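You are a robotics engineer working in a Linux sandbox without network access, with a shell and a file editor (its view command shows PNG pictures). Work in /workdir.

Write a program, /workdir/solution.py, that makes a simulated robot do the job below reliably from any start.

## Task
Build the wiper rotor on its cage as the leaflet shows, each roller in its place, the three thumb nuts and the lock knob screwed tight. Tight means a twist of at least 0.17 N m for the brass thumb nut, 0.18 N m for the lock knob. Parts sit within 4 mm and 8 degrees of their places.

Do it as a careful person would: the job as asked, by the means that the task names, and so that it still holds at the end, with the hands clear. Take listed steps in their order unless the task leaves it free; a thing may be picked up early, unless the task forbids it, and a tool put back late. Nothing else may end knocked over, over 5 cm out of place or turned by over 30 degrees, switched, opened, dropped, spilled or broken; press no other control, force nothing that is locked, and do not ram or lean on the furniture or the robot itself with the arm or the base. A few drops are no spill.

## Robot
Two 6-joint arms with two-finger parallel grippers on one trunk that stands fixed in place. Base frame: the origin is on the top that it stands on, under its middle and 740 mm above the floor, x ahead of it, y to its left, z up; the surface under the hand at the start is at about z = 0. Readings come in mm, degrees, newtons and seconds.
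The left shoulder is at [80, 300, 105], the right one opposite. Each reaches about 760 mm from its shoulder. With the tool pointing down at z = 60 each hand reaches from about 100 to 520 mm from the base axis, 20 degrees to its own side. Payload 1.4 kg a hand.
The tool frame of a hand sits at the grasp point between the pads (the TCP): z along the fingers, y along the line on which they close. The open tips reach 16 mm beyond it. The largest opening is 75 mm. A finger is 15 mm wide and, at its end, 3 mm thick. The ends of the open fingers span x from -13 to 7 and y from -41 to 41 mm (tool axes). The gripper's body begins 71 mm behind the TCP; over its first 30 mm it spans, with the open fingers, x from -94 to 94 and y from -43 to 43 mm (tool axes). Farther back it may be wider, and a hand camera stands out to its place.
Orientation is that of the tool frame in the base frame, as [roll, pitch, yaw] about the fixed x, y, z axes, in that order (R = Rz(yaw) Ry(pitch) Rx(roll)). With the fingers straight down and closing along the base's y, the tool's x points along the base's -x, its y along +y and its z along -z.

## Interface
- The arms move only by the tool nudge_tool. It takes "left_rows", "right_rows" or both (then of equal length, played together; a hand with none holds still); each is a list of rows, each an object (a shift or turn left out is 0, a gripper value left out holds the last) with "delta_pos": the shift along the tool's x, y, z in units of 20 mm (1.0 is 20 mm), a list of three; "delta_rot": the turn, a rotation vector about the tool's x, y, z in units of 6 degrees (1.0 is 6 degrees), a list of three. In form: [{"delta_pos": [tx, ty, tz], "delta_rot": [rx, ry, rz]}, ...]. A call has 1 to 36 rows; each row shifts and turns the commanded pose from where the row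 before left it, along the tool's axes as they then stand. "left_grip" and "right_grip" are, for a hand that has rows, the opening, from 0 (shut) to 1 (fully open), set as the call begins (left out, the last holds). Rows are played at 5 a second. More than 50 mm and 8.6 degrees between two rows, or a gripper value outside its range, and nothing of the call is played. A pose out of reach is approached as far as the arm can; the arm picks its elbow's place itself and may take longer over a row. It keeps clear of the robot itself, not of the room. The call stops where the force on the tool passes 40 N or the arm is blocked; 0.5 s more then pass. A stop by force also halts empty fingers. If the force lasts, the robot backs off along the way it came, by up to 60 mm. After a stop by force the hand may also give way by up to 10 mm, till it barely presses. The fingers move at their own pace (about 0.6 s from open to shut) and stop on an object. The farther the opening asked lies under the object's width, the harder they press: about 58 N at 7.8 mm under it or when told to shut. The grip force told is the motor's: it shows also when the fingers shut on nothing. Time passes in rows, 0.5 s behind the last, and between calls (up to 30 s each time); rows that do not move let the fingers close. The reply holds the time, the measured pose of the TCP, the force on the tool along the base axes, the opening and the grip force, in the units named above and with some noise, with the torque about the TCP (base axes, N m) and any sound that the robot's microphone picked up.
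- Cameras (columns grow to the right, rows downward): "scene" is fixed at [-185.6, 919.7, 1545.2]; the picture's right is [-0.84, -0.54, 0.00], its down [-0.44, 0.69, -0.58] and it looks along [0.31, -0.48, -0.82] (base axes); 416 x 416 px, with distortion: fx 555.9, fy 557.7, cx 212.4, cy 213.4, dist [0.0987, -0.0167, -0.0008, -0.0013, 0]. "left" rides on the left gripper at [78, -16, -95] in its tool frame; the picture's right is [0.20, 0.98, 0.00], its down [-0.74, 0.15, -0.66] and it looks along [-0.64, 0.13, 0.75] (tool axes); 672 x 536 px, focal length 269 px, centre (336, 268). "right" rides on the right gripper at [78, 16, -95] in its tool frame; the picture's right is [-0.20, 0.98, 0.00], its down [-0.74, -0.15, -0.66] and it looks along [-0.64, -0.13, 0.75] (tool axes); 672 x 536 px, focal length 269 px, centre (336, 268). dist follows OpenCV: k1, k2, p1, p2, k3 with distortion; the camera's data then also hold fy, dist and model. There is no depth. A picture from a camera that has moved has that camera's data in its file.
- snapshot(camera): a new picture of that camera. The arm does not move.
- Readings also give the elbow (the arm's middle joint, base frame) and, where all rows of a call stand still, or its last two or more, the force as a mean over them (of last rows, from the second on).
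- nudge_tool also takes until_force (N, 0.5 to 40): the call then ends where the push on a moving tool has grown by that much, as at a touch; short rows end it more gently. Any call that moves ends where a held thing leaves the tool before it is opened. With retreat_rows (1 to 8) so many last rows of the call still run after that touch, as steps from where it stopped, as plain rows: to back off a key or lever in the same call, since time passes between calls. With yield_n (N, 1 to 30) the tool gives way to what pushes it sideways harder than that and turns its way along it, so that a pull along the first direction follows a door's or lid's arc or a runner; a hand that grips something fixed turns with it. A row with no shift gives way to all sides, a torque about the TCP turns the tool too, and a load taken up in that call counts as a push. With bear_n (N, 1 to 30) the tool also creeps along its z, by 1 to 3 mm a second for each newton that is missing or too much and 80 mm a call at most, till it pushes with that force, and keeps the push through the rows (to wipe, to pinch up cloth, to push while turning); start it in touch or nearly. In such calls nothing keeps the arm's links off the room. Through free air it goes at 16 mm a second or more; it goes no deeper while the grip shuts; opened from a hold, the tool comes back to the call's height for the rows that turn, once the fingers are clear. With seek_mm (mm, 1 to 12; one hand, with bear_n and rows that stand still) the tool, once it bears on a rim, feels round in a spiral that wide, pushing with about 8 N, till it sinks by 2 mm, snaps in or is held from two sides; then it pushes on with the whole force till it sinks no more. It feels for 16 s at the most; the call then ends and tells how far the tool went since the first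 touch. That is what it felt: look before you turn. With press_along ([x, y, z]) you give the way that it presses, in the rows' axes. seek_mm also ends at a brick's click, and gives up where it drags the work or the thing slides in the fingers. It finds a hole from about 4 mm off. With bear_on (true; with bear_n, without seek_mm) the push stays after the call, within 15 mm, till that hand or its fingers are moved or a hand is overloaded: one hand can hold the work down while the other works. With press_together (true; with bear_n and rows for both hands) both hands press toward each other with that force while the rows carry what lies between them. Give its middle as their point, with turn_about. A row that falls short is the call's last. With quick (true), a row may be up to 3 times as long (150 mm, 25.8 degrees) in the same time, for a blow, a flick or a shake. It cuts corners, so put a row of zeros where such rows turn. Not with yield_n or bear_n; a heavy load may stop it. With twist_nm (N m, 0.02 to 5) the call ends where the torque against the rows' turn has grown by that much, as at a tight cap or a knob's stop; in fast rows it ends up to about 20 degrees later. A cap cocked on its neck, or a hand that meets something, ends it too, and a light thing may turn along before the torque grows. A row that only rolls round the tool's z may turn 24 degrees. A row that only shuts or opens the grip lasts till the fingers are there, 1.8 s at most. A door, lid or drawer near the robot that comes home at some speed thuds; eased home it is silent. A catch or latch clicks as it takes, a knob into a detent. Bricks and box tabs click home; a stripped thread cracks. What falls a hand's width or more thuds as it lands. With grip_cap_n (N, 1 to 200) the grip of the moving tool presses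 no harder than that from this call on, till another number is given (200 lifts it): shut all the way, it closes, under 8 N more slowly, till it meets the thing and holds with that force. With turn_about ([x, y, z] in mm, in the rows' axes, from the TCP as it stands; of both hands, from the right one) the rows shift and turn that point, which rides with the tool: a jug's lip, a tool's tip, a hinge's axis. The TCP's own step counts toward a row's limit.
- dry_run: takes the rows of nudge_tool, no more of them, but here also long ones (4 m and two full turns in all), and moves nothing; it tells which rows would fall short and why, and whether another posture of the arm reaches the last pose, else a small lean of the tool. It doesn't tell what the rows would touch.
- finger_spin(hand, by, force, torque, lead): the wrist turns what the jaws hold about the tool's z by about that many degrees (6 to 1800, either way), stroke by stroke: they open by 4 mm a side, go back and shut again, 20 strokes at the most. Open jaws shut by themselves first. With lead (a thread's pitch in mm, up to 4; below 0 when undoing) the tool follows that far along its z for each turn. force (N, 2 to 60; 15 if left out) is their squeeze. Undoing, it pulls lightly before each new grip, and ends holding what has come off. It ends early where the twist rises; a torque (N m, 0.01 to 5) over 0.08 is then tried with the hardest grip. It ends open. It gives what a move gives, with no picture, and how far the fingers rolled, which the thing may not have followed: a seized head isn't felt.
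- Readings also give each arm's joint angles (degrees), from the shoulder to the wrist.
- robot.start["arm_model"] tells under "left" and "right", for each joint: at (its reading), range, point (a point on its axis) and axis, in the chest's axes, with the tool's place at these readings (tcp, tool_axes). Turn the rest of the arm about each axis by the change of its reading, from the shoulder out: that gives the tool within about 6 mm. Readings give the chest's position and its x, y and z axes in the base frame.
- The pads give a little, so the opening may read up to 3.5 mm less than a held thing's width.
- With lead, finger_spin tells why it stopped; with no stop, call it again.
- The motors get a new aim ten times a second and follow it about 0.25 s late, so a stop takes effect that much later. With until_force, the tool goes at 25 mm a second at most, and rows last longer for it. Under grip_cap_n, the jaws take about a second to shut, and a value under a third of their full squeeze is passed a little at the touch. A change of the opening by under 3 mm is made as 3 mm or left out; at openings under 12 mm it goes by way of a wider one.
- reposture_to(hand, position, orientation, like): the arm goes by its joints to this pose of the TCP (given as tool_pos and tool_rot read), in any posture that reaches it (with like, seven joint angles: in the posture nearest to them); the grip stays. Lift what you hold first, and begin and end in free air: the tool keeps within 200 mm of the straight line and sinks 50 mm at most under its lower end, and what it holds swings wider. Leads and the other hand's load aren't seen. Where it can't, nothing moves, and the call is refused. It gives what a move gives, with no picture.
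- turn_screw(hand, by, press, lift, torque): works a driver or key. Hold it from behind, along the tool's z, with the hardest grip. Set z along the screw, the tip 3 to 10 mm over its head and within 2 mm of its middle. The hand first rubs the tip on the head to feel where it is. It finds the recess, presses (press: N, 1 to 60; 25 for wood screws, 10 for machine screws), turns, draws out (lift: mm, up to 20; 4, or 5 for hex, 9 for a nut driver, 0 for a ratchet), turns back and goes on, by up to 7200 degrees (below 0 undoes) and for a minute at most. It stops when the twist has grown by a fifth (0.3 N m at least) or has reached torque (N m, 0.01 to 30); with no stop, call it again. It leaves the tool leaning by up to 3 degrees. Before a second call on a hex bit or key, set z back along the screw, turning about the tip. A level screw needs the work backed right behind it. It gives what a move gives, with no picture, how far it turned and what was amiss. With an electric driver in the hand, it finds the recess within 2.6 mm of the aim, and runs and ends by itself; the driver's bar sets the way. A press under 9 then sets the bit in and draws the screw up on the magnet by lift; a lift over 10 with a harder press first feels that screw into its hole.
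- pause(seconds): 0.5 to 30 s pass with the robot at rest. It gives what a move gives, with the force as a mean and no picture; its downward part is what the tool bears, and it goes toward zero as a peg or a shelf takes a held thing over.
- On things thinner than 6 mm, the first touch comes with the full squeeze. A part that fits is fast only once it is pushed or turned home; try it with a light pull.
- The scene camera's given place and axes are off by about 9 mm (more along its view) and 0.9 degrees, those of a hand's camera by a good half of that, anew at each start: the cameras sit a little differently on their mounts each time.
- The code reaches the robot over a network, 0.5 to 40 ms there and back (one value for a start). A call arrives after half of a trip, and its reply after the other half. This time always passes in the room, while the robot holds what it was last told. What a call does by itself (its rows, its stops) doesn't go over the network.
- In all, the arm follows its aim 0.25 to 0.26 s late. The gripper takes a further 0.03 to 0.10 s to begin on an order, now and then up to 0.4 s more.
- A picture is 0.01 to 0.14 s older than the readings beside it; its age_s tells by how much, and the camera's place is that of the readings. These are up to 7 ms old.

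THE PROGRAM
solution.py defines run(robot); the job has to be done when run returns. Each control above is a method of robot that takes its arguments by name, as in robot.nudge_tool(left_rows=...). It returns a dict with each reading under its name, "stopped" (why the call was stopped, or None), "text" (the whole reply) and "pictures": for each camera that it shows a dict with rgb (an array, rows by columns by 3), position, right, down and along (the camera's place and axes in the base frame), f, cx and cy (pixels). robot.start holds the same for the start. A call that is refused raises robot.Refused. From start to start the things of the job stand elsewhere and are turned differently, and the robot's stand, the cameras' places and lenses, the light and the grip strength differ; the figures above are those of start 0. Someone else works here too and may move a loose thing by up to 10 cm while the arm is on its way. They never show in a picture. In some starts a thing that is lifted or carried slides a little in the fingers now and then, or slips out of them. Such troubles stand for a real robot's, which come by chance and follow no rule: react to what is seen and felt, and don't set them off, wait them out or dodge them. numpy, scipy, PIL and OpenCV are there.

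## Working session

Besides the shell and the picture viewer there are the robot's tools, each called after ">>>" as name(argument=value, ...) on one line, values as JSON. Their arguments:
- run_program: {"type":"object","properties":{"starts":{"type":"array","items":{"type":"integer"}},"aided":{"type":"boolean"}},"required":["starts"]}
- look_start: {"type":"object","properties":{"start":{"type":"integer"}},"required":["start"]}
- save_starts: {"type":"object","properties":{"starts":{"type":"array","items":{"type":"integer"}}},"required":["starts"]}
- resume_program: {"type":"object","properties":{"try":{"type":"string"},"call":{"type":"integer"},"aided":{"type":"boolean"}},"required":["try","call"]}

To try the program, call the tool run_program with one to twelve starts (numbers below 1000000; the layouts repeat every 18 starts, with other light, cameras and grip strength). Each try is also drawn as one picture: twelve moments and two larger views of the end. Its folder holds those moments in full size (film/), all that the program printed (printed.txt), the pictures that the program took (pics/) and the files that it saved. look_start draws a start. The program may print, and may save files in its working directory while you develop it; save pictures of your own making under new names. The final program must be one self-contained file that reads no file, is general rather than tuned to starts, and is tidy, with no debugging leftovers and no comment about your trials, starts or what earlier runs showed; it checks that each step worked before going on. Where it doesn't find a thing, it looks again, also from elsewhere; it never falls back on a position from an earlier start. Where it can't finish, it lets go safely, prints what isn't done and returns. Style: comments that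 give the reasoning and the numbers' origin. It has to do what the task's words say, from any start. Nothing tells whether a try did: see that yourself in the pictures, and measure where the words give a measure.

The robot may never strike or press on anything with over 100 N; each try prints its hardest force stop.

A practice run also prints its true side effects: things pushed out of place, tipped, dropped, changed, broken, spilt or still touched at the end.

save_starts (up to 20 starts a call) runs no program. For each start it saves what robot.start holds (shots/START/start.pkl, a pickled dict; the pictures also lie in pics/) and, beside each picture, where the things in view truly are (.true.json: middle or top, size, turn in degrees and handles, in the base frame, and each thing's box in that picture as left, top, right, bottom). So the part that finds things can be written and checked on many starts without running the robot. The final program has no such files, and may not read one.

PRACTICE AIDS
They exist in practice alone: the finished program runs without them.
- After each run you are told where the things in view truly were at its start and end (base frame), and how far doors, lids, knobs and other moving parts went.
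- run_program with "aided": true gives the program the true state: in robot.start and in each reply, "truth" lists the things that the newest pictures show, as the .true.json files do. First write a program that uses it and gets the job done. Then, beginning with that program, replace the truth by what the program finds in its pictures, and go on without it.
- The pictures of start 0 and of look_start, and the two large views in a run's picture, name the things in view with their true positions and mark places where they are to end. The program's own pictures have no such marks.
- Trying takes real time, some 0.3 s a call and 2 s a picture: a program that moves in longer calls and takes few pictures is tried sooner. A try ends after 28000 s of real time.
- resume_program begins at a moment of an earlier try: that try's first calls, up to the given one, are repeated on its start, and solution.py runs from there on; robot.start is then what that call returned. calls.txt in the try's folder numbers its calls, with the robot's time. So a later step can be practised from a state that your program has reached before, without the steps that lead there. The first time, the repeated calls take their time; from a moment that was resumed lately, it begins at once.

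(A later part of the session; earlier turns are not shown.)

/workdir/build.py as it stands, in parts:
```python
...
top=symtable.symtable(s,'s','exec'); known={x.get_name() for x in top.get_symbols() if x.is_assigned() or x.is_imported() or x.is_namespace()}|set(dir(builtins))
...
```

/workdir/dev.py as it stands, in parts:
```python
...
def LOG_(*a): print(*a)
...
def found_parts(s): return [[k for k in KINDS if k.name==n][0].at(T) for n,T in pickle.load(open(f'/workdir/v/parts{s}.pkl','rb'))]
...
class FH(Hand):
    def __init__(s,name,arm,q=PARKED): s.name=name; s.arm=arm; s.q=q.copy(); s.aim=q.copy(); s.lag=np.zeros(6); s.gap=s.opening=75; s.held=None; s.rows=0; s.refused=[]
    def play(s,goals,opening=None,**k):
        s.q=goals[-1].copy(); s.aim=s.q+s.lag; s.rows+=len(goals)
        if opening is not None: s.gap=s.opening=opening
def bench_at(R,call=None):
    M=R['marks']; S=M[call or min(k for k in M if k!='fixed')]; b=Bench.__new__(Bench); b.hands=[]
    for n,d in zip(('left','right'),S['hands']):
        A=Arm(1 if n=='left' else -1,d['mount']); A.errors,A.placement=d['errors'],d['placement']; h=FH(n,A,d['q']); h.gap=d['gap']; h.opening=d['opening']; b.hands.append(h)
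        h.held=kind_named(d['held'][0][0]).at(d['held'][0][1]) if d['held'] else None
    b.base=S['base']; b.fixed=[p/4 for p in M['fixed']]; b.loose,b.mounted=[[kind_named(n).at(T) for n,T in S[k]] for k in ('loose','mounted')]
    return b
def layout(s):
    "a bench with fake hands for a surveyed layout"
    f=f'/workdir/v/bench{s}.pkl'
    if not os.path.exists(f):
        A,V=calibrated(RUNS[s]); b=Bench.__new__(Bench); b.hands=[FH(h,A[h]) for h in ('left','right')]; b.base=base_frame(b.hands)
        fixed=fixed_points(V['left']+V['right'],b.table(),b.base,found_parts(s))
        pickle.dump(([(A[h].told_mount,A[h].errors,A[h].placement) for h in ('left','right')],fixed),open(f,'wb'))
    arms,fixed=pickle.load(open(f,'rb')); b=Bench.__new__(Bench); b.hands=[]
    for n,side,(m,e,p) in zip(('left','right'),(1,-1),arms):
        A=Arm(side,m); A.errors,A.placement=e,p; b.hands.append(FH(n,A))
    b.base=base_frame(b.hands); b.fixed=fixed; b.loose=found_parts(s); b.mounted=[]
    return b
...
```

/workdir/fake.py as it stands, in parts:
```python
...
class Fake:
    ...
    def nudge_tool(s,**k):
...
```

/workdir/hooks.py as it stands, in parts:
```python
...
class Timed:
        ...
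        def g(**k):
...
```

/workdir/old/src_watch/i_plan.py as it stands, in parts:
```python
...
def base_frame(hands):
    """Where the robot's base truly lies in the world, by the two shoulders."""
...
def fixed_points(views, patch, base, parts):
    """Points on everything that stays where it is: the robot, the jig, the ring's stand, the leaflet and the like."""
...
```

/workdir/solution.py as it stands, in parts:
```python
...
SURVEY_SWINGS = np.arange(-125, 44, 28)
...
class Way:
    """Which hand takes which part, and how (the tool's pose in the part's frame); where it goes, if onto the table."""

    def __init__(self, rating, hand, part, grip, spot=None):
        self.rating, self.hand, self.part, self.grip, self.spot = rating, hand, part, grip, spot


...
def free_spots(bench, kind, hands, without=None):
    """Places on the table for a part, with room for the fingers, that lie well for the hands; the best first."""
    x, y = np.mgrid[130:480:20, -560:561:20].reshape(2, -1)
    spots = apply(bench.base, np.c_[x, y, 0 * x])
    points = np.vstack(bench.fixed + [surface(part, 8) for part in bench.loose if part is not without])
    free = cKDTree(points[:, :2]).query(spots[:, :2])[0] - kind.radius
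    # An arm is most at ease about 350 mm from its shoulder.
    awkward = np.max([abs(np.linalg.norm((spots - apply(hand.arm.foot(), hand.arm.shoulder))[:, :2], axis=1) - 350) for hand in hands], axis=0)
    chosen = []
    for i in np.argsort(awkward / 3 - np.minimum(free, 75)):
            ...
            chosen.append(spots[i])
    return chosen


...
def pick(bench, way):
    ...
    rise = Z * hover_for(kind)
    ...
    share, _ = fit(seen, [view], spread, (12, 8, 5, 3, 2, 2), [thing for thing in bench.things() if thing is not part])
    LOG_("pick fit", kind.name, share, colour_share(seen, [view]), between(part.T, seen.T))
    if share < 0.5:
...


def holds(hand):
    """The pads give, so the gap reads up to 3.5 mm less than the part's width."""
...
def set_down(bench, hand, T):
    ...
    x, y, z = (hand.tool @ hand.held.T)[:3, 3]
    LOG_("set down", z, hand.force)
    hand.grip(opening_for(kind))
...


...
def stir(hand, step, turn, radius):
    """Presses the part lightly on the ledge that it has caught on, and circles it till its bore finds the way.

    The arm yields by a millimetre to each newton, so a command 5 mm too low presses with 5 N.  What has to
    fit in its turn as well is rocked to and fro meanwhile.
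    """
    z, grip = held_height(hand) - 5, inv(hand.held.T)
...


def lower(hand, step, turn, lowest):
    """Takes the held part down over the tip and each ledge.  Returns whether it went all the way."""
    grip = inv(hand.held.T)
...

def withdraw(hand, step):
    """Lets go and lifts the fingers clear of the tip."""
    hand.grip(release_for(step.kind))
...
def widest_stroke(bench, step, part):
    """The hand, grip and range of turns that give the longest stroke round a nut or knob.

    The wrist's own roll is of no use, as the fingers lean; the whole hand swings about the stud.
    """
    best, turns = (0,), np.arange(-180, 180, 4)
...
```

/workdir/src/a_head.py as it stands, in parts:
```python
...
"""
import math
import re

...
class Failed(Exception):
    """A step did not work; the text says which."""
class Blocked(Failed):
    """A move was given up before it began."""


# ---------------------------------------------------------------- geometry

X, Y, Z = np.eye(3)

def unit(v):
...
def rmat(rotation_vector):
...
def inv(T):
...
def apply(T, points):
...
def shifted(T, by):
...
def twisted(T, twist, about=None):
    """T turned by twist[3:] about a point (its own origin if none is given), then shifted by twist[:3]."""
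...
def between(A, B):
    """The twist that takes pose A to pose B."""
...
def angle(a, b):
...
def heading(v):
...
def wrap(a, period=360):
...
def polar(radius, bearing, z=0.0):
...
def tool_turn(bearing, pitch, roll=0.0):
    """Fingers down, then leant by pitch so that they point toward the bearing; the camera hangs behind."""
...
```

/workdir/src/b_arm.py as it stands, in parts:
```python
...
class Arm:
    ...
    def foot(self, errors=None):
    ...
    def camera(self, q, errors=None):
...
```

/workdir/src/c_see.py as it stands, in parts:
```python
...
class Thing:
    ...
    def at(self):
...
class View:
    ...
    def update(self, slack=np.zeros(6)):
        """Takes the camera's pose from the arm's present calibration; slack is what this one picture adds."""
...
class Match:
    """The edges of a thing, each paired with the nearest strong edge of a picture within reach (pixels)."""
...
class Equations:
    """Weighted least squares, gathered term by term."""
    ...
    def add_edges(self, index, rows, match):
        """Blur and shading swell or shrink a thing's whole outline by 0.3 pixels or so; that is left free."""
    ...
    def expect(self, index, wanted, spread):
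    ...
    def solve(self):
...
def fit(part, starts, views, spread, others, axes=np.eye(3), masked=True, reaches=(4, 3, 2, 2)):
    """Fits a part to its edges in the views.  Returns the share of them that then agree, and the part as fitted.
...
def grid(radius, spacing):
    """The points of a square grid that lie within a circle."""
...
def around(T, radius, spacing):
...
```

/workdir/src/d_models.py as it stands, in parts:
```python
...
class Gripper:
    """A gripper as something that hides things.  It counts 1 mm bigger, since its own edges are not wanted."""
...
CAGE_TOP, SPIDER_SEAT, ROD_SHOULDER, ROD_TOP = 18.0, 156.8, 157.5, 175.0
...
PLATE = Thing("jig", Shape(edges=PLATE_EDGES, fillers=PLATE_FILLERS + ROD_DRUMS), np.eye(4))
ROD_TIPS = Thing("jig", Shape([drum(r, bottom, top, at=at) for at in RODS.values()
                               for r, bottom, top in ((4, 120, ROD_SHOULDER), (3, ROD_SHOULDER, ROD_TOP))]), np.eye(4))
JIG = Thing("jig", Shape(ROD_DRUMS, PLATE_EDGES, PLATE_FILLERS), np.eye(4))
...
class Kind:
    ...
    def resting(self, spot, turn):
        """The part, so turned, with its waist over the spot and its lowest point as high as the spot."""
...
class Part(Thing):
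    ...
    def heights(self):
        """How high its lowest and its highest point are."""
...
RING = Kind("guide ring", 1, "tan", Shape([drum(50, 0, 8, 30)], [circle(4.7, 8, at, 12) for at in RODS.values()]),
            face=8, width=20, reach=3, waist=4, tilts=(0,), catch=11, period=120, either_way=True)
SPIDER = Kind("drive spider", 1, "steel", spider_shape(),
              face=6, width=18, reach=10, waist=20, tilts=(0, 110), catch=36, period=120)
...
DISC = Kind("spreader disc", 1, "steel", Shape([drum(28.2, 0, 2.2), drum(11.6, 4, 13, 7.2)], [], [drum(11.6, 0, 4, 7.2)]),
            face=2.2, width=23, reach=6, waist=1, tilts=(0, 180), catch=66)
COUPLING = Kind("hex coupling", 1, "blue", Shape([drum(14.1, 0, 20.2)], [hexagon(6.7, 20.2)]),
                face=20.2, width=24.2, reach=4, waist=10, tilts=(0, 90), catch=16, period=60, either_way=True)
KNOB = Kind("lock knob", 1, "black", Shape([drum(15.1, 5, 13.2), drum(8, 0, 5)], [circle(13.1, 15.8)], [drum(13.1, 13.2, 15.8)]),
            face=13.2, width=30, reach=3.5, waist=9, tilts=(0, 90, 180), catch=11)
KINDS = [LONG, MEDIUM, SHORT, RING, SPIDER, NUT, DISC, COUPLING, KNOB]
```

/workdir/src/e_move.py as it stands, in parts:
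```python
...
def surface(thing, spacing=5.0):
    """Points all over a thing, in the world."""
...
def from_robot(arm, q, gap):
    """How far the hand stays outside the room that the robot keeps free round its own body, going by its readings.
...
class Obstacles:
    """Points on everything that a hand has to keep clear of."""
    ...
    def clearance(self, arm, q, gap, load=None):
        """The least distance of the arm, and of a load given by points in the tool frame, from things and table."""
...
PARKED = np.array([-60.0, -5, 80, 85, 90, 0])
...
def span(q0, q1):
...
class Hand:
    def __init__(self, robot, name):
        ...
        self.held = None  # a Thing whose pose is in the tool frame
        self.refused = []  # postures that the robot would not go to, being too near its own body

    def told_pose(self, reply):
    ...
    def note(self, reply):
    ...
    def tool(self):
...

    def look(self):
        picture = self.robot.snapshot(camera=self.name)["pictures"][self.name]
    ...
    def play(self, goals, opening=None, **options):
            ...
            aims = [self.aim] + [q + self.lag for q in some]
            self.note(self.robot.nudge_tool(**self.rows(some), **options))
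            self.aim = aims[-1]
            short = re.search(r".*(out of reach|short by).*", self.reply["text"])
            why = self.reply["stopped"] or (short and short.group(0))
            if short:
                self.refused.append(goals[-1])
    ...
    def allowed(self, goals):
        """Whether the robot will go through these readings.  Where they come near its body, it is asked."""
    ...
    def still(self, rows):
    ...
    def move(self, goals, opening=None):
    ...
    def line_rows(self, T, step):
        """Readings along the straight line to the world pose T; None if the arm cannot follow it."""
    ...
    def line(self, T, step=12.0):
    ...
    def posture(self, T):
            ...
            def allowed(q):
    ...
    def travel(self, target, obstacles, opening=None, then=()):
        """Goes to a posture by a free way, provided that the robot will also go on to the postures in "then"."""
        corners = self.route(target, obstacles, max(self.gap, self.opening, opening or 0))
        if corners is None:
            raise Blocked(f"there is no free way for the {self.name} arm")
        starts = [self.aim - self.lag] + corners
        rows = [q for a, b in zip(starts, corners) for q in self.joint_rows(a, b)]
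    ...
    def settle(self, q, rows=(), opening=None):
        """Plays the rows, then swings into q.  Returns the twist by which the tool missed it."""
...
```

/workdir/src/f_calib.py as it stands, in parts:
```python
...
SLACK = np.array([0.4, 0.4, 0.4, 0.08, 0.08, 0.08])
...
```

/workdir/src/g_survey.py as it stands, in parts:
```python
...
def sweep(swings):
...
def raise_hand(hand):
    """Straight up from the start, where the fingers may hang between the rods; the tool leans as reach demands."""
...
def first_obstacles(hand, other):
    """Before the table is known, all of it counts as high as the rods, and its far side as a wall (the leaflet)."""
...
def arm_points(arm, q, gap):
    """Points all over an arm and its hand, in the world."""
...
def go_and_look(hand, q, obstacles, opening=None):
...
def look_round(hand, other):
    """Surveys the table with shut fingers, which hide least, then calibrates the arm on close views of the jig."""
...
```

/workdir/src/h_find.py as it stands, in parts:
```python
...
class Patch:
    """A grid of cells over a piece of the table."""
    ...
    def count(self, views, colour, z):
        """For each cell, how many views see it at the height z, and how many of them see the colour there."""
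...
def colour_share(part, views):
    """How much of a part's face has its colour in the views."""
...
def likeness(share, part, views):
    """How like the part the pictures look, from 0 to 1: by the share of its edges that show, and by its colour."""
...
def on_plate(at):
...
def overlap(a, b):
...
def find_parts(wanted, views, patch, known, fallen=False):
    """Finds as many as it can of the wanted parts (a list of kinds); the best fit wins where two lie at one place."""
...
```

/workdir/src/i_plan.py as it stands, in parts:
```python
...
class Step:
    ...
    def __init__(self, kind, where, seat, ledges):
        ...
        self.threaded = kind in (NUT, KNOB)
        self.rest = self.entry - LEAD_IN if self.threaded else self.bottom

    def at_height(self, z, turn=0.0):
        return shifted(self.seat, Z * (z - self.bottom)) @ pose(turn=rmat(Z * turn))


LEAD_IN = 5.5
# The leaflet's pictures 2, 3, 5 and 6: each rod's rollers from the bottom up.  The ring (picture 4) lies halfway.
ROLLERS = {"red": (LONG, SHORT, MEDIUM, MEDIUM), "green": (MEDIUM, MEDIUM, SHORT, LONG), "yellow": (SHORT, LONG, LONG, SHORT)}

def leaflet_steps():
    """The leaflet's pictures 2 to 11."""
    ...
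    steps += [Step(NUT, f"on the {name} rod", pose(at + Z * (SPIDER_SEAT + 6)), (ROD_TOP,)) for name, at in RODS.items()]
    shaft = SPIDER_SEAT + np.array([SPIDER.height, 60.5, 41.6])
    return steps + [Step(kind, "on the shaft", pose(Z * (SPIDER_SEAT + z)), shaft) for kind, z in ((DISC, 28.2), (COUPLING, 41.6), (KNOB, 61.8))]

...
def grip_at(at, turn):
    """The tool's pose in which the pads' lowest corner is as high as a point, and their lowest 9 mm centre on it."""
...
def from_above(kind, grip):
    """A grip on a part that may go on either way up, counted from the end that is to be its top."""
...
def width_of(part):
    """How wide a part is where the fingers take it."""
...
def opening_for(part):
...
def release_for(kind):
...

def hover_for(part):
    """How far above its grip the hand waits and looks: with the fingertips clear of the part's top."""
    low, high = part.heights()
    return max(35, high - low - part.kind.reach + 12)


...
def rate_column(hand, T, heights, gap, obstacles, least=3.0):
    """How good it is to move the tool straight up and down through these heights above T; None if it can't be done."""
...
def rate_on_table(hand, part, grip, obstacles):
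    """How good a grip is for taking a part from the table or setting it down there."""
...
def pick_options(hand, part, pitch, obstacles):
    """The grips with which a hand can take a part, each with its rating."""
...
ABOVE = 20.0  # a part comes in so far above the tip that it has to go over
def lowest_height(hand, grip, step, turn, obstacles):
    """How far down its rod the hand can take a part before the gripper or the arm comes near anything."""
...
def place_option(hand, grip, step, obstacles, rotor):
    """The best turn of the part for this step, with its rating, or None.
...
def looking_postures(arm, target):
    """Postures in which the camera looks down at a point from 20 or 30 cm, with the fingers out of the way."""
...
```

```bash
cd /workdir && export OMP_NUM_THREADS=1 && cat > src/j_bench.py <<'E'
# ---------------------------------------------------------------- the bench: what lies where


class Bench:
    """The two hands and what is known of the things on the table."""

    def __init__(self, robot):
        self.hands = [Hand(robot, "left"), Hand(robot, "right")]
        self.active = self.hands[0]  # the hand that is at work; the other one is parked
        self.base, self.fixed, self.loose, self.mounted = None, [], [], []
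        self.doubted = []  # parts that were not there when a hand came for them
        self.chance = np.random.default_rng(0)

    def other(self, hand):
        return self.hands[hand is self.hands[0]]

    def missing(self):
        """The kinds of the parts whose place is not known."""
        known = [part.kind for part in self.loose + self.mounted + [hand.held for hand in self.hands if hand.held]]
        return [kind for kind in KINDS for _ in range(kind.count - known.count(kind))]

    def obstacles(self, hand, without=None, planning=False):
        """All that the hand has to avoid, but for one part.  In planning, the other arm counts as parked."""
        other = self.other(hand)
        points = self.fixed + [surface(part, 3.5) for part in self.loose + self.mounted if part is not without]
        return Obstacles(points + [arm_points(other.arm, PARKED if planning else other.q, other.gap)])

    def table(self):
        return Patch(apply(self.base, [-150, -780, 0]), apply(self.base, [780, 780, 0]))

    def survey(self):
        """Calibrates both arms and finds the parts."""
        for hand in self.hands:
            raise_hand(hand)
        for hand in self.hands:
            hand.travel(PARKED, first_obstacles(hand, self.other(hand)))
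        views = [view for hand in self.hands for view in look_round(hand, self.other(hand))]
        self.base = base_frame(self.hands)
        self.loose = find_parts(self.missing(), views, self.table(), [])
        if self.missing():
            for hand in self.hands:
                obstacles = first_obstacles(hand, self.other(hand))
                views += [go_and_look(hand, q, obstacles, 0) for q in sweep(SURVEY_SWINGS[:0:-1] - 14)]
                hand.travel(PARKED, obstacles)
            self.loose += find_parts(self.missing(), views, self.table(), self.loose)
        self.fixed = fixed_points(views, self.table(), self.base, self.loose)

    def park(self, hand):
        if span(hand.q, PARKED) > 30:
            hand.travel(PARKED, self.obstacles(hand))

    def go(self, hand, q, opening=None, then=()):
        """Takes a hand to a posture, with the other one parked."""
        self.park(self.other(hand))
        self.active = hand
        hand.travel(q, self.obstacles(hand), opening, then)

    def views_from(self, hand, postures):
        """Pictures from those of the postures that the hand can get to; its fingers shut, to hide less."""
        for q in postures:
            try:
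                self.go(hand, q, 0)
            except Blocked:
                continue
            yield hand.look()

    def views_of(self, target):
        """Pictures of a point from up to three sides with the active hand, then with the other."""
        for hand in (self.active, self.other(self.active)):
            obstacles, chosen = self.obstacles(hand, planning=True), []
            for q in sorted(looking_postures(hand.arm, target), key=lambda q: span(q, hand.q)):
                sight = target - hand.arm.camera(q)[:3, 3]
                # The fingers stay 90 mm high, above any part whose place is not known.
                if (len(chosen) < 3 and all(angle(sight, old) > 30 for _, old in chosen)
                        and hand.arm.tool(q)[2, 3] > 90 and obstacles.clearance(hand.arm, q, hand.gap) > 22):
                    chosen.append((q, sight))
            yield from self.views_from(hand, [q for q, _ in chosen])

    def find_in(self, views, patch):
        """Notes the missing parts that show in the views.  Returns whether all are known now."""
        # What a hand has come for twice in vain is likely something else.
        false = [part for part in self.doubted if sum(overlap(part, other) for other in self.doubted) > 1]
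        self.loose += find_parts(self.missing(), views, patch, self.loose + self.mounted + false, fallen=True)
        return not self.missing()

    def search(self, near):
        """Looks for the missing parts: round a place, then all over the table."""
        views = []
        for view in self.views_of(near * [1, 1, 0]):
            views.append(view)
            if len(views) > 1 and self.find_in(views, Patch(near - 250, near + 250)):
                return
        for hand in (self.active, self.other(self.active)):
            views += self.views_from(hand, sweep(SURVEY_SWINGS + self.chance.uniform(-14, 14)))
            if self.find_in(views, self.table()):
                return
        self.doubted = []
        raise Lost("not to be found: " + ", ".join(kind.name for kind in self.missing()))

    def anchor(self, view, hiders):
        """Finds a picture's slack by the edges of the jig and the spider, so that it shows the tips just where they are."""
        index = np.arange(6)
        for reach in (6, 4, 3, 2):
            equations = Equations(6)
            equations.expect(index, -view.slack, 2 * SLACK)
            for thing in [PLATE, ROD_TIPS] + [part for part in self.mounted if part.kind is SPIDER]:
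                match = Match(view, thing, reach, [JIG] + self.mounted + hiders)
                equations.add_edges(index, -match.rows(view.eye), match)
            view.update(view.slack + equations.solve())


# How far a part may sit from where it was thought to be in the fingers (tool axes): they centre it between
# them, but it can slide along the pads and swivel about the line between them.
IN_HAND = np.array([1.5, 0.3, 1.5, 1, 2, 1])
SLID = np.array([6, 0.5, 6, 1.5, 15, 1.5])


def gauge(bench, hand):
    """Measures where the held part is relative to the jig.  Returns the twist by which it was not where it was thought.

    Its pose in the hand is then set so that the readings give that relation, which also takes up what the
    arm's calibration misses just here.
    """
    if not hand.holds():
        raise Failed("it has slipped out of the fingers")
    view, kind = hand.look(), hand.held.kind
    bench.anchor(view, [kind.at(view.tool @ hand.held.T)])
    guess, axes = kind.at(view.tool @ hand.held.T), view.tool[:3, :3]
    hiders = [JIG, Gripper(view.tool, view.gap)] + bench.mounted

    def fitted(spread, slides, swivels):
        starts = [view.tool @ twisted(hand.held.T, np.array([x, 0, z, 0, swivel, 0]), Z * 8) for x, z in slides for swivel in swivels]
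        return fit(guess, starts, [view], spread, hiders, axes, masked=False, reaches=(4, 3, 3, 2, 2))

    share, part = fitted(IN_HAND, grid(3, 1.5), [0])
    first = share
    if share < 0.65:
        wide = fitted(SLID, grid(12, 2), range(-24, 25, 6))
        if wide[0] > share + 0.12:
            share, part = wide
    LOG_("gauge", first, share, between(guess.T, part.T), view.slack)
    if share < 0.3:
        raise Failed("it does not show between the fingers as it should")
    hand.held.T = inv(hand.tool) @ part.T
    return between(guess.T, part.T)


def on_rod_in(bench, view, step):
    """The step's part at the height where it best fits a picture, and its likeness there."""
    bench.anchor(view, [step.kind.at(step.at_height(step.rest))])
    scored = []
    for z in np.r_[step.rest, step.bottom:step.entry + 2:2.5]:
        T = step.at_height(z)
        share, part = fit(step.kind.at(T), [T], [view], [0.3, 0.3, 1.5, 1, 1, 1], [JIG] + bench.mounted, reaches=(3, 2, 2))
        scored.append((likeness(share, part, [view]), part))
        if scored[0][0] > 0.8:
            break
    return max(scored, key=lambda pair: pair[0])


def seen_on_rod(bench, step):
    """The step's part as it shows on its rod or shaft, at whatever height; None if it is not there."""
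    scored = []
    for view in bench.views_of(step.at_height(step.rest + step.kind.height / 2)[:3, 3]):
        scored.append(on_rod_in(bench, view, step))
        LOG_("seen", scored[-1][0], scored[-1][1].at[2] - step.rest)
        if scored[-1][0] > 0.65 or len(scored) == 3:
            break
    score, part = max(scored, key=lambda pair: pair[0], default=(0, None))
    return part if score > 0.5 else None


E
cat > src/k_work.py <<'E'
# ---------------------------------------------------------------- taking parts and setting them down

# The wrist cannot point the fingers straight down as high as the rods' tips, so parts are mounted with leaning
# fingers.  At the table they can lean from about 40 degrees back to 45 forward.
MOUNTING_PITCHES = (30, 24, 36, 42, 50, 55, 60)
TABLE_PITCHES = (30, 20, 40, 10, 0, -10, -20, -25, -30, -35, -40)


class Way:
    """Which hand takes which part, and how (the tool's pose in the part's frame); where it goes, if onto the table."""

    def __init__(self, rating, hand, part, grip, landing=None):
        self.rating, self.hand, self.part, self.grip, self.landing = rating, hand, part, grip, landing


def direct_way(bench, step, parts):
    """The best way in which one hand can take one of the parts and mount it, or None."""
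    ways, period = [], step.kind.period or 15
    for hand in bench.hands:
        everything = bench.obstacles(hand, planning=True)
        near = [bench.obstacles(hand, part, planning=True) for part in parts]
        for pitch in MOUNTING_PITCHES:
            placings = {}
            for part, obstacles in zip(parts, near):
                # A part that lies is taken with the fingers leant back, and stands up as they lean forward.
                table_pitch = pitch - part.tilt * (not part.upright)
                for rating, grip in pick_options(hand, part, table_pitch, obstacles) if table_pitch > -42 else []:
                    top_grip = from_above(step.kind, grip)
                    # Grips that differ by whole periods of the part are mounted alike.
                    alike = round(heading(top_grip[:3, 1])) % period, round(top_grip[2, 2], 1), round(top_grip[2, 3])
                    if alike not in placings:
                        placings[alike] = top_grip[2, 2] < 0 and place_option(hand, top_grip, step, everything, bench.mounted)
                    if placings[alike]:
                        # What has fallen onto the jig has to go before it is built in.
                        rating += placings[alike][0] - abs(pitch - 30) / 3 + (hand is bench.active) + 30 * on_plate(part.middle)
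                        ways.append(Way(rating, hand, part, grip))
            if any(way.hand is hand and way.rating > -4 for way in ways):
                break
    return max(ways, key=lambda way: way.rating, default=None)


def free_spots(bench, kind, hands):
    """Places on the table for a part, with room for the fingers, that lie well for the hands; the best first."""
    x, y = np.mgrid[130:480:20, -560:561:20].reshape(2, -1)
    spots = apply(bench.base, np.c_[x, y, 0 * x])
    points = np.vstack(bench.fixed + [surface(part, 8) for part in bench.loose])
    free = cKDTree(points[:, :2]).query(spots[:, :2])[0] - kind.size
    # An arm is most at ease about 330 mm from its shoulder.
    shoulders = [apply(hand.arm.foot(), hand.arm.shoulder) * [1, 1, 0] for hand in hands]
    awkward = np.max([abs(np.linalg.norm(spots - shoulder, axis=1) - 330) for shoulder in shoulders], axis=0)
    chosen = []
    for i in np.argsort(awkward / 3 - np.minimum(free, 75)):
        if free[i] > 12 and len(chosen) < 10 and all(np.linalg.norm(spots[i] - spot) > 40 for spot in chosen):
            chosen.append(spots[i])
    return chosen


def landing_pitches(kind, grip, tilt):
    """The fingers' pitches at which a part in this grip can be let go so that it settles with the tilt.

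    Each comes with the pitch at which it would have just that tilt.  The less it has to rock the better.
    """
    axis = tool_turn(0, 0) @ grip[2, :3]
    lean = heading([axis[2], axis[0]])
    exact = {round(wrap(lean - sign * tilt, 180 if kind.either_way else 360), 1) for sign in (1, -1)}
    pairs = [(pitch - math.copysign(share * kind.catch, pitch), pitch) for share in (0, 0.4, 0.7, 1) for pitch in exact]
    return [pair for pair in pairs if -45 < pair[0] < 70]


def landing(hand, kind, grip, tilt, spot, obstacles):
    """The part as it is best let go over the spot and as it will then rest, or None."""
    def part_at(bearing, pitch):
        return kind.resting(spot, tool_turn(bearing, pitch) @ grip[:3, :3].T)

    for pitch, exact in landing_pitches(kind, grip, tilt):
        rated = [(rate_on_table(hand, part_at(bearing, pitch), grip, obstacles), bearing) for bearing in range(0, 360, 15)]
        best = max([pair for pair in rated if pair[0] is not None], default=None)
        if best:
            return part_at(best[1], pitch), part_at(best[1], exact)
    return None


def relay_way(bench, step, parts):
    """A way to move one of the parts to where it can be mounted from; else to where it is nearer upright or easier to take."""
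    kind, picks, first = step.kind, [], None
    for hand, part in ((hand, part) for hand in bench.hands for part in parts):
        obstacles = bench.obstacles(hand, part, planning=True)
        for pitch in TABLE_PITCHES:
            options = [Way(rating - abs(pitch - 30) / 8, hand, part, grip) for rating, grip in pick_options(hand, part, pitch, obstacles)]
            picks += sorted(options, key=lambda way: -way.rating)[:1 if part.upright else 2]
    picks.sort(key=lambda way: -way.rating)
    nearest = min(bench.hands, key=lambda hand: np.linalg.norm(apply(hand.arm.foot(), hand.arm.shoulder)))
    for tilt in kind.tilts:
        able = [way for way in picks if tilt < way.part.tilt + 20 and landing_pitches(kind, way.grip, tilt)]
        # A part that is to be righted is taken with the pitch that leaves least for the way down.
        able.sort(key=lambda way: max(abs(landing_pitches(kind, way.grip, tilt)[0][1]), 45))
        for way in [way for hand in bench.hands for way in [way for way in able if way.hand is hand][:2]]:
            obstacles = bench.obstacles(way.hand, way.part, planning=True)
            spots = free_spots(bench, kind, [way.hand, nearest]) + free_spots(bench, kind, [way.hand])
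            landings = filter(None, (landing(way.hand, kind, way.grip, tilt, spot, obstacles) for spot in spots))
            for release, settled in itertools.islice(landings, 4):
                relay = Way(way.rating, way.hand, way.part, way.grip, release)
                if direct_way(bench, step, [settled]):
                    return relay
                first = first or relay
    if first is None:
        raise Failed(f"no hand can get at a {kind.name}")
    return first


def pick(bench, way):
    """Looks at a part from close above, takes it and lifts it."""
    hand, part, kind = way.hand, way.part, way.part.kind
    rise, T = Z * hover_for(part), part.T @ way.grip
    bench.go(hand, hand.posture(shifted(T, rise)), opening_for(part), then=[hand.posture(T)])
    view = hand.look()
    bench.loose.remove(part)
    spread = [5, 5, 0.7, 2, 2, 5] if kind is RING else [5, 5, 0.7, 0.01, 0.01, 5]
    share, seen = fit(part, around(part.T, 10, 2), [view], spread, [JIG] + bench.mounted + bench.loose, reaches=(5, 4, 3, 2, 2))
    LOG_("pick fit", kind.name, share, colour_share(seen, [view]), between(part.T, seen.T))
    if likeness(share, seen, [view]) < 0.5:
        # If it is found here again, the next try will come from another side.
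        hand.refused.append(hand.q)
        bench.doubted.append(part)
        raise Failed("it is no longer where it was")
    T = seen.T @ way.grip
    if any(hand.arm.solve(shifted(T, share * rise), 0.3) is None for share in (0, 0.5, 1)):
        bench.loose.append(seen)
        raise Blocked("seen from close by, it is out of reach in this way")
    hand.settle(hand.posture(shifted(T, rise)))
    why = hand.play(hand.line_rows(T, 7)) or hand.play(hand.still(4), 0)
    LOG_("shut", hand.gap, between(T, hand.tool)[:3], hand.force, why)
    # The pads give, so the gap reads up to 3.5 mm less than the part's width.
    if why or not -5.5 < hand.gap - width_of(part) < 3:
        bench.doubted.append(part)
        hand.grip(opening_for(part))
        hand.line(shifted(T, rise), 9)
        raise Failed("the fingers missed it")
    # The fingers have pushed the part to the middle between them.
    in_hand = inv(hand.tool) @ seen.T
    grip = inv(shifted(in_hand, -Y * apply(in_hand, way.grip[:3, 3])[1]))
    hand.held = kind.at(inv(from_above(kind, grip)))
    hand.line(shifted(hand.goal, rise), 9)


def set_down(bench, hand, part):
    """Puts the held part on the table in the pose of "part", and lifts the open fingers away."""
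    grip, rise = inv(hand.held.T), Z * hover_for(part)
    # Of a part that looks the same either way up, the frame in the hand may be the other one.
    T = part.T @ grip
    bench.go(hand, hand.posture(shifted(T, rise)), then=[hand.posture(T)])
    # The command goes 2 mm too low, so that the part surely touches.
    hand.line(shifted(T, -Z * 2), 5)
    LOG_("set down", part.kind.at(hand.tool @ hand.held.T).heights(), hand.force)
    hand.held = None
    hand.grip(hand.gap + 13)
    hand.line(shifted(T, rise), 7)


def put_away(bench, hand):
    """Sets the held part down on a free spot, upright if it can."""
    kind, grip, obstacles = hand.held.kind, inv(hand.held.T), bench.obstacles(hand, planning=True)
    for tilt in kind.tilts:
        for spot in free_spots(bench, kind, [hand]):
            found = landing(hand, kind, grip, tilt, spot, obstacles)
            if found:
                return set_down(bench, hand, found[0])
    raise Failed(f"there is no place to set the {kind.name} down")


# ---------------------------------------------------------------- putting parts on


def held_height(hand):
    return (hand.tool @ hand.held.T)[2, 3]


def stir(hand, step, turn, radius):
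    """Presses the part lightly on the ledge that it has caught on, and circles it till its bore finds the way.

    The arm yields by a millimetre to each newton, so a command 5 mm too low presses with 5 N.  What has to
    fit in its turn as well is rocked to and fro meanwhile.
    """
    z, grip = held_height(hand) - 5, inv(hand.held.T)
    rock = {RING: 1.5, SPIDER: 1.5, COUPLING: 2 * radius}.get(step.kind, 0)
    shares = np.r_[np.linspace(0.3, 1, 14), 1, 1, 0.8, 0.5, 0, 0]
    hand.move([hand.posture(shifted(step.at_height(z, turn + rock * share * math.sin(0.7 * i)), polar(radius * share, 50 * i)) @ grip)
               for i, share in enumerate(shares)])


def lower(bench, hand, step, turn):
    """Takes the held part down over the tip and each ledge.  Returns whether it went all the way."""
    grip = inv(hand.held.T)
    lowest = lowest_height(hand, grip, step, turn, bench.obstacles(hand))
    for ledge in step.ledges:
        goal = max(ledge - 12, lowest - 5)
        for radius in (3, 5, 7, None):
            hand.line(step.at_height(goal, turn) @ grip, 4)
            LOG_("lower", goal - ledge, between(step.at_height(ledge, turn), hand.tool @ hand.held.T), hand.force)
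            if held_height(hand) < ledge - 3.2:
                break
            if radius is None:
                return False
            stir(hand, step, turn, radius)
    if step.threaded:
        # Its 5 mm of lead-in are too little to go by the readings of so soft an arm.
        gauge(bench, hand)
        LOG_("on the stud", between(step.at_height(step.rest, turn), hand.tool @ hand.held.T))
        return held_height(hand) < step.rest + LEAD_IN / 2
    if goal > lowest - 2:
        hand.line(step.at_height(lowest - 2 * (lowest == step.rest), turn) @ grip, 9)
    LOG_("lowest", held_height(hand) - lowest, lowest - step.rest, hand.force)
    return True


def withdraw(hand, step):
    """Lets go and lifts the fingers clear of the tip."""
    hand.held = None
    hand.grip(release_for(step.kind))
    T = hand.goal
    for height in (28, 22, 16):
        rows = hand.line_rows(shifted(T, Z * max(step.entry + height - T[2, 3], height - 6)), 14)
        if rows:
            return hand.move(rows)


def bring_over(bench, hand, step):
    """Brings the held part to just above its tip, upright as measured.  Returns the turn that it has there."""
    for _ in range(4):
        option = place_option(hand, inv(hand.held.T), step, bench.obstacles(hand, planning=True), bench.mounted)
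        if option is None:
            break
        over, down = (hand.posture(step.at_height(z, option[1]) @ inv(hand.held.T)) for z in (step.entry + ABOVE, step.entry))
        try:
            bench.go(hand, over, then=[down])
        except Blocked:
            continue
        moved = gauge(bench, hand)
        q = hand.arm.solve(step.at_height(step.entry + 8, option[1]) @ inv(hand.held.T), 1)
        # If it has slid or swivelled much, the hand has to go to a new posture and measure again.
        if q is not None and np.linalg.norm(moved[:3]) < 5 and np.linalg.norm(moved[3:]) < 4:
            for _ in range(3):
                if np.linalg.norm(hand.settle(q)[:2]) < 1.2:
                    break
            return option[1]
    raise Failed("it sits badly in the hand")


def put_on(bench, hand, step):
    """Takes the held part down its rod or the shaft and lets it go."""
    step.begun = True
    for _ in range(4):
        turn = bring_over(bench, hand, step)
        over = step.at_height(step.entry + ABOVE, turn) @ inv(hand.held.T)
        try:
            if lower(bench, hand, step, turn):
                return withdraw(hand, step)
        except Failed as trouble:
            print(f"While lowering {step.name}: {trouble}")
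            if not hand.holds():
                return withdraw(hand, step)
        hand.line(over, 6)
    raise Failed("it would not go on")


# ---------------------------------------------------------------- screwing

# The task asks for 0.17 and 0.18 N m; the arm's friction adds up to 0.07 N m to a reading.
TIGHT = 0.25
# The threads have a pitch of 1 mm and take six turns.
MOST_TURNING = 9 * 360


def widest_stroke(bench, step):
    """The hand, grip and range of turns that give the longest stroke round a nut or knob.

    The wrist's own roll is of no use, as the fingers lean; the whole hand swings about the stud.
    """
    best, turns = (0,), np.arange(-180, 180, 4)
    for hand in bench.hands:
        obstacles = bench.obstacles(hand, planning=True)
        for pitch in (16, 20, 30, 42, 55):
            grip = grip_at(Z * (step.kind.reach + 1.5), tool_turn(0, pitch))
            free = [all(rate_column(hand, step.at_height(step.bottom, turn) @ grip, (0, step.rest - step.bottom + 1), gap, obstacles, 2.5)
                        is not None for gap in (step.kind.width - 1.5, release_for(step.kind))) for turn in turns]
            for stretch, in ndimage.find_objects(ndimage.label(free)[0]):
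                low, high = turns[stretch][[0, -1]]
                hover = hand.arm.solve(step.at_height(step.rest + 16, (low + high) / 2) @ grip)
                rating = min(high - low, 140) - abs(pitch - 30) / 3
                if hover is not None and rating > best[0] and all(span(hover, q) > 50 for q in hand.refused):
                    best = (rating, hand, grip, low, high)
    if best[0] < 12:
        raise Failed("no hand can turn it")
    return best[1:]


def twist_about(hand, point):
    """The clockwise twist that the hand puts on an upright axis through the point, N m."""
    to_world = hand.arm.foot()[:3, :3]
    return (to_world @ hand.torque + np.cross((hand.tool[:3, 3] - point) / 1000, to_world @ hand.force))[2]


def screw(bench, step, part):
    """Turns a nut or knob clockwise, stroke by stroke, till it withstands the twist that counts as tight."""
    hand, grip, low, high = widest_stroke(bench, step)
    middle, z, opening = (low + high) / 2, part.at[2], release_for(step.kind)
    LOG_("stroke", hand.name, low, high, angle(grip[:3, 2], -Z))

    def arc(start, end, pace=8.3):
        turns = np.linspace(start, end, int(abs(end - start) / pace) + 2)
        return [hand.posture(step.at_height(z, turn) @ grip) for turn in np.r_[start, turns]]

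    def turn_now():
        return heading((inv(step.seat) @ hand.tool @ inv(grip))[:3, 0])

    def withstands():
        """The arm is a spring: a command 14 degrees past a seated nut twists it with about 0.4 N m."""
        hand.move(arc(turn_now(), middle + 7), opening)
        hand.play(arc(middle + 7, middle + 7) + arc(middle + 7, middle - 7, 2) + arc(middle - 7, middle - 7), 0)
        LOG_("test", twist_about(hand, part.at), turn_now() - middle, hand.gap)
        return hand.holds() and twist_about(hand, part.at) > TIGHT

    bench.loose.append(part)
    try:
        bench.go(hand, hand.posture(step.at_height(max(z, step.rest - 2) + 16, middle) @ grip), opening + 4)
    finally:
        bench.loose.remove(part)
    turned, stops = 0, 0
    try:
        hand.line(step.at_height(z, middle) @ grip, 5)
        hand.lag = np.zeros(6)
        while turned < MOST_TURNING:
            hand.move(arc(turn_now(), high), opening)
            stopped = hand.play(arc(high, low), 0, twist_nm=TIGHT)
            if not hand.holds():
                raise Failed("the fingers lost it")
            turned += max(high - turn_now(), 10)
            z = max(step.bottom, part.at[2] - turned / 360 - 1)
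            STROKE_(hand, step, stopped, high - turn_now(), turned, z)
            # A stroke is stopped by the twist beyond the friction, so three such stops in a row are proof too.
            stops = stops + 1 if stopped and "torque" in stopped else 0
            if (stopped or turned > (part.at[2] - step.bottom + 1) * 360) and (withstands() or stops == 3):
                return True
        return False
    finally:
        hand.move(arc(turn_now(), middle), opening)
        hand.line(step.at_height(step.rest + 14, middle) @ grip, 6)


E
cat > src/l_run.py <<'E'
# ---------------------------------------------------------------- the job

# The task allows 4 mm; the pictures give a part's height to about 1.5 mm.
SEATED = 3.0


def bring(bench, step):
    """Takes a part to its place, or one stage nearer to it."""
    parts = [part for part in bench.loose if part.kind is step.kind]
    parts = [part for part in parts if hung_up(part)] or parts
    if not parts:
        raise Failed("none is known to be on the table")
    way = direct_way(bench, step, parts) or relay_way(bench, step, parts)
    LOG_("way", way.hand.name, way.rating, angle((way.part.T @ way.grip)[:3, 2], -Z), way.part.tilt, apply(inv(bench.base), way.part.at),
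         way.landing and (apply(inv(bench.base), way.landing.at), way.landing.tilt))
    pick(bench, way)
    if way.landing is None:
        put_on(bench, way.hand, step)
    else:
        set_down(bench, way.hand, way.landing.kind.at(way.landing.T @ way.grip @ inv(from_above(step.kind, way.grip))))


def free_hand(bench):
    hand = bench.active
    if hand.held is not None and hand.holds():
        put_away(bench, hand)
    hand.held = None


def take_stock(bench, step):
    """Finds out where the part has got to.  Returns it if it rests in its place."""
    free_hand(bench)
    near = bench.active.tool[:3, 3]
    bench.loose = [part for part in bench.loose if not hung_up(part)]
    part = seen_on_rod(bench, step) if step.begun and step.kind in bench.missing() else None
    if part is not None and part.at[2] < step.rest + SEATED:
        return part
    if part is not None:
        print(f"{step.name} has hung up {part.at[2] - step.rest:.0f} mm too high")
        bench.loose.append(part)
    elif bench.missing():
        bench.search(near)
    return None


def mount(bench, step):
    """Gets a part to rest in its place, whatever happens to it on the way."""
    searches = 0
    for _ in range(16):
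        for action in (bring, take_stock):
            try:
                part = None if action is bring and bench.active.held else action(bench, step)
            except Failed as trouble:
                print(f"Trouble with {step.name}: {trouble}")
                searches += isinstance(trouble, Lost)
                continue
            if part is not None:
                return part
        if searches == 3:
            break
    raise Failed(f"{step.name} could not be mounted")


def tighten(bench, step, part):
    """Screws a nut or knob home, and looks whether it has gone down all the way."""
    for _ in range(4):
        try:
            tight = screw(bench, step, part)
        except Failed as trouble:
            print(f"Trouble in screwing {step.name}: {trouble}")
            tight = None
        part = seen_on_rod(bench, step) or mount(bench, step)
        if tight is not None and part.at[2] < step.bottom + SEATED:
            if not tight:
                print(f"Not sure: the fingers slip on {step.name} before they feel it to be tight")
            return
    raise Failed(f"{step.name} could not be screwed home")


def run(robot):
    bench, steps = Bench(robot), leaflet_steps()
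    try:
        bench.survey()
        while steps:
            step = steps[0]
            BEGIN_(bench, step)
            for hand in bench.hands:
                hand.refused = []
            part = mount(bench, step)
            if step.threaded:
                tighten(bench, step, part)
            bench.mounted.append(step.kind.at(step.seat))
            steps.pop(0)
    except Failed as trouble:
        print(f"Gave up: {trouble}.  Not done: " + "; ".join(step.name for step in steps))
    try:
        if bench.fixed:
            free_hand(bench)
            bench.park(bench.active)
    except Failed as trouble:
        print(f"The hands could not be cleared away: {trouble}")
E
python3 - <<'E'
def sub(f,a,b,cnt=1):
    s=open(f).read(); assert a in s,(f,a); open(f,'w').write(s.replace(a,b) if cnt==0 else s.replace(a,b,cnt))
sub('src/a_head.py','import math\n','import itertools\nimport math\n')
sub('src/a_head.py','''    """A move was given up before it began."""
''','''    """A move was given up before it began."""


class Lost(Failed):
    """A search of the whole table was in vain."""
''')
sub('src/i_plan.py','''else self.bottom

''','''else self.bottom
        self.begun = False  # whether a hand has set out for the place with a part

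''')
sub('src/i_plan.py','''def hover_for(part):
    """How far above its grip the hand waits and looks: with the fingertips clear of the part's top."""
    low, high = part.heights()
    return max(35, high - low - part.kind.reach + 12)
''','''def hung_up(part):
    """Whether a loose part is on a rod or the shaft; nothing else is higher than the cage."""
    return part.heights()[0] > CAGE_TOP + 3


def hover_for(part):
    """How far above its grip the hand waits and looks, and how far it lifts: clear of the part's top and of its rod."""
    low, high = part.heights()
    tip = SHAFT_TOP if part.kind in (DISC, COUPLING, KNOB) else ROD_TOP
    return max(35, high - low - part.kind.reach + 12, (tip + 12 - low) * hung_up(part))
''')
sub('src/i_plan.py','''    shaft = SPIDER_SEAT + np.array([SPIDER.height, 60.5, 41.6])
''','''    shaft = (SHAFT_TOP, SPIDER_SEAT + 60.5, SPIDER_SEAT + 41.6)
''')
sub('src/i_plan.py','LEAD_IN = 5.5\n','LEAD_IN = 5.5\nSHAFT_TOP = SPIDER_SEAT + SPIDER.height\n')
sub('src/e_move.py','''        self.refused = []  # postures that the robot would not go to, being too near its own body
''','''        self.refused = []  # postures that have not worked out in the present step
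''')
sub('src/e_move.py','''    def look(self):''','''    def holds(self):
        """Whether shut fingers have a part between them: all parts read 17 mm or more, the rods 8."""
        return self.gap > 12

    def look(self):''')
sub('src/e_move.py','''            self.note(self.robot.nudge_tool(**self.rows(some), **options))
''','''            try:
                self.note(self.robot.nudge_tool(**self.rows(some), **options))
            except self.robot.Refused as refusal:
                return str(refusal)
''')
sub('src/e_move.py','''        if corners is None:
            raise''','''        if corners is None:
            self.refused.append(target)
            raise''')
sub('src/k_work.py','''    # Of a part that looks the same either way up, the frame in the hand may be the other one.
''','')
sub('dev.py','''    def play(s,goals''','''    def allowed(s,goals): return min(from_robot(s.arm,q,s.opening) for q in goals)>-4
    def play(s,goals''')
sub('dev.py','''b.fixed=fixed; b.loose=found_parts(s); b.mounted=[]''','''b.fixed=fixed; b.loose=found_parts(s); b.mounted=[]; b.active=b.hands[0]; b.doubted=[]; b.chance=np.random.default_rng(0)''')
sub('dev.py','''    b.base=S['base']; b.fixed''','''    b.active=b.hands[0]; b.doubted=[]; b.base=S['base']; b.fixed''')
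E
cat > plan_all.py <<'E'
exec(open('dev.py').read())
def fake_move(b,step,out):
    "plans and routes one part to its place"
    for k in range(12):
        parts=[p for p in b.loose if p.kind is step.kind]
        w=direct_way(b,step,parts) or relay_way(b,step,parts); h=w.hand; T=w.part.T@w.grip
        try: b.go(h,h.posture(shifted(T,Z*hover_for(w.part))),opening_for(w.part),then=[h.posture(T)])
        except Blocked as e: out.append('B'+str(e)[:8]); continue
        b.loose.remove(w.part); g=from_above(step.kind,w.grip); h.held=step.kind.at(inv(g)); h.gap=h.opening=width_of(w.part)-1.5
        if w.landing:
            out.append(f'[relay {step.kind.name} {h.name[0]}{w.rating:.0f} p{angle(T[:3,2],-Z):.0f} {apply(inv(b.base),w.part.at)[:2].round()}t{w.part.tilt:.0f}->{apply(inv(b.base),w.landing.at)[:2].round()}t{w.landing.tilt:.0f}]')
            T=w.landing.T@w.grip; b.go(h,h.posture(shifted(T,Z*hover_for(w.landing))),then=[h.posture(T)]); h.held=None
            t=min(step.kind.tilts,key=lambda t:abs(t-w.landing.tilt)+100*(t>0 and w.landing.tilt<step.kind.catch+1)); ax=w.landing.T[:3,2]; ax=-ax if step.kind.either_way and ax[2]<0 else ax
            R=w.landing.T[:3,:3] if w.landing.tilt<.1 or w.landing.tilt>179.9 else rmat(unit(np.cross(Z,ax))*(t-w.landing.tilt))@w.landing.T[:3,:3]
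            p=step.kind.resting(w.landing.middle*[1,1,0],R)
            if p.upright: p=step.kind.resting(p.middle*[1,1,0],rmat(Z*heading(R[:,0])))
            b.loose.append(p); continue
        out.append(f'{h.name[0]}{w.rating:.0f}')
        for i in range(4):
            o=place_option(h,g,step,b.obstacles(h,planning=True),b.mounted)
            if o is None: raise Failed('no place option')
            try: b.go(h,h.posture(step.at_height(step.entry+ABOVE,o[1])@g),then=[h.posture(step.at_height(step.entry,o[1])@g)]); h.held=None; return
            except Blocked as e: out.append('P'+str(e)[:8])
        raise Failed('blocked')
    raise Failed('rounds')
if __name__=='__main__' and sys.argv[0].endswith('plan_all.py'):
  for s in map(int,sys.argv[1:]):
    b=layout(s); out=[]; t=time.time()
    for step in leaflet_steps():
        for h in b.hands: h.refused=[]
        try: fake_move(b,step,out)
        except (Failed,IndexError) as e: out.append(f'<<{step.name}: {e}>>'); b.hands[0].held=b.hands[1].held=None
        if step.threaded:
            try: h,g,lo,hi=widest_stroke(b,step); out.append(f'({h.name[0]}{angle(g[:3,2],-Z):.0f}:{hi-lo})'); b.go(h,h.posture(step.at_height(step.rest+16,(lo+hi)/2)@g),33)
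            except Failed as e: out.append(f'<<{e}>>')
        b.mounted.append(step.kind.at(step.seat))
    print(s,*out,f'{time.time()-t:.0f}s',sum(h.rows for h in b.hands),flush=True)
E
python3 build.py; (timeout 570 python3 plan_all.py 0 1 2 3 4 5 6 7 8 > v/o1.txt 2>&1 &) ; timeout 560 python3 plan_all.py 9 10 11 12 13 14 15 16 17; cat v/o1.txt
```

```text
2190 lines
UNDEFINED LOG_ in gauge
UNDEFINED LOG_ in seen_on_rod
UNDEFINED LOG_ in pick
UNDEFINED LOG_ in set_down
UNDEFINED LOG_ in lower
UNDEFINED LOG_ in screw
UNDEFINED STROKE_ in screw
UNDEFINED LOG_ in withstands
UNDEFINED LOG_ in bring
UNDEFINED BEGIN_ in run
UNUSED contains
9 r0 r-0 r1 r3 r1 r3 r1 l3 r-3 l-1 r-1 r-2 l-2 r5 r-1 (l55:36) l3 (l55:136) r1 (r42:136) r-2 r-0 r-4 (r55:120) 95s 1175
10 r1 r-3 r0 r2 r-1 r3 r0 l0 r-1 r5 Bthe righ r-12 r5 r0 r5 r-0 (r20:64) r3 (l55:132) r1 (r42:144) r3 r1 r2 (r42:120) 95s 1120
11 r0 r0 r1 r3 r2 r2 r-10 r4 r4 r4 r2 r-5 r3 r6 r0 (r16:72) r3 (l55:108) r1 (r55:140) r3 r2 Bthe righ [relay lock knob r-9 p30 [ 100. -400.]t0->[150.  20.]t0] r2 (r55:124) 109s 1112
12 r0 r1 r1 r3 r1 r3 r0 r1 r4 r1 r1 r-2 r-0 r5 r-1 (r20:60) r2 (l55:128) r1 (r42:140) Bthe righ Bthe righ r-11 <<the hex coupling on the shaft: no hand can get at a hex coupling>> [relay lock knob r-5 p20 [ 141. -332.]t0->[ 290. -540.]t0] r2 (r42:116) 98s 1061
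13 r-0 r0 r1 r3 r2 r2 r-0 r4 r3 r4 r4 r3 r-14 r2 r0 (r16:68) r3 (l55:112) [relay thumb nut r-10 p0 [ 465. -148.]t0->[150.  20.]t0] <<the thumb nut on the yellow rod: there is no free way for the right arm>> (r55:140) r0 r2 r2 (r55:124) 102s 1103
0 l0 r-1 r0 l2 r0 r2 r-6 l4 r1 r-0 r3 r-1 l-1 r5 r-1 (r20:48) r2 (l55:136) Bthe righ [relay thumb nut r-3 p10 [ 135. -309.]t0->[ 350. -460.]t0] r3 (r42:148) r2 r-2 r1 (r55:128) 132s 1293
1 l1 l0 l0 l3 l2 l2 r-9 l1 l4 l4 l2 r-11 l4 r3 l-4 (r55:40) r-1 (l42:140) r3 (r42:136) r-3 l-1 l-3 (l55:124) 106s 1321
2 r1 r0 r0 r3 r3 r3 r0 r4 r-5 r4 r-3 r3 r-5 r6 r-1 (r20:64) r2 (l55:112) Bthere is Bthere is r-0 (r42:132) r2 r-0 r1 (r55:124) 164s 1068
3 l2 l-0 l0 l3 l2 l3 l-9 l0 l3 l4 l-0 l-1 l3 r-1 l-5 (r55:40) l-0 (l42:132) r2 (r42:136) l-0 l-2 l-1 (l55:120) 86s 1116
```

```bash
cd /workdir && export OMP_NUM_THREADS=1 && (timeout 570 python3 plan_all.py 5 6 7 8 4 > v/o1.txt 2>&1 &) ; timeout 560 python3 plan_all.py 14 15 16 17; sleep 60; cat v/o1.txt
```

```text
14 l1 r-2 l-3 l3 r1 r3 r-8 l4 l1 r2 l3 l-0 l-2 l6 l-4 (l55:40) l3 (l42:140) [relay thumb nut r-3 p10 [ 143. -321.]t0->[ 290. -540.]t0] r3 (r42:136) r1 r0 r1 (l55:124) 87s 1227
15 l1 l-0 l0 l3 l2 l2 l1 l4 l4 l-1 l2 <<the long roller in layer 4 of the green rod: no hand can get at a long roller>> l4 l4 Bthere is Bthere is Bthere is Bthere is Bthere is Bthere is Bthere is l-1 (l16:80) l2 (l42:124) l1 (l42:96) l3 l2 l-1 (l42:120) 99s 1009
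16 l1 r-1 r-0 r2 r-2 r2 r-9 r-3 r2 r2 Bthe righ r-5 l-1 r3 r5 r-0 (r20:52) l3 (l42:136) r2 (r42:144) r2 r1 r1 (r55:124) 101s 1209
17 r0 r-0 r1 r3 r2 r3 r-1 r4 r4 r-3 r-2 [relay long roller r-4 p0 [ 462. -256.]t0->[230. -20.]t0] r4 <<the short roller in layer 4 of the yellow rod: no hand can get at a short roller>> r4 r1 (r16:80) r2 (r42:104) r-1 (r42:116) r2 r4 r1 (r55:124) 81s 998
5 l1 l1 l1 l3 l3 l3 l-6 l4 l4 l4 l2 l2 l4 l2 l-2 (l20:44) l-7 (l42:136) r-1 (r55:132) l-0 [relay hex coupling l1 p20 [120. 154.]t0->[390. 300.]t0] l1 l0 (l55:120) 77s 1089
6 l0 r-0 r-0 l2 r1 r1 r-1 l4 r-0 r2 r-3 r1 l-1 r3 r-1 (l55:40) r1 (l42:132) r1 (r42:136) r-3 r-1 r-3 (r55:120) 110s 1296
7 r0 r1 r1 r2 r2 r3 r-8 r3 r0 r5 l2 r2 r-2 r2 r-2 (r16:72) r0 (l55:136) r-0 (r42:140) r3 r2 r0 (r55:124) 94s 1161
```

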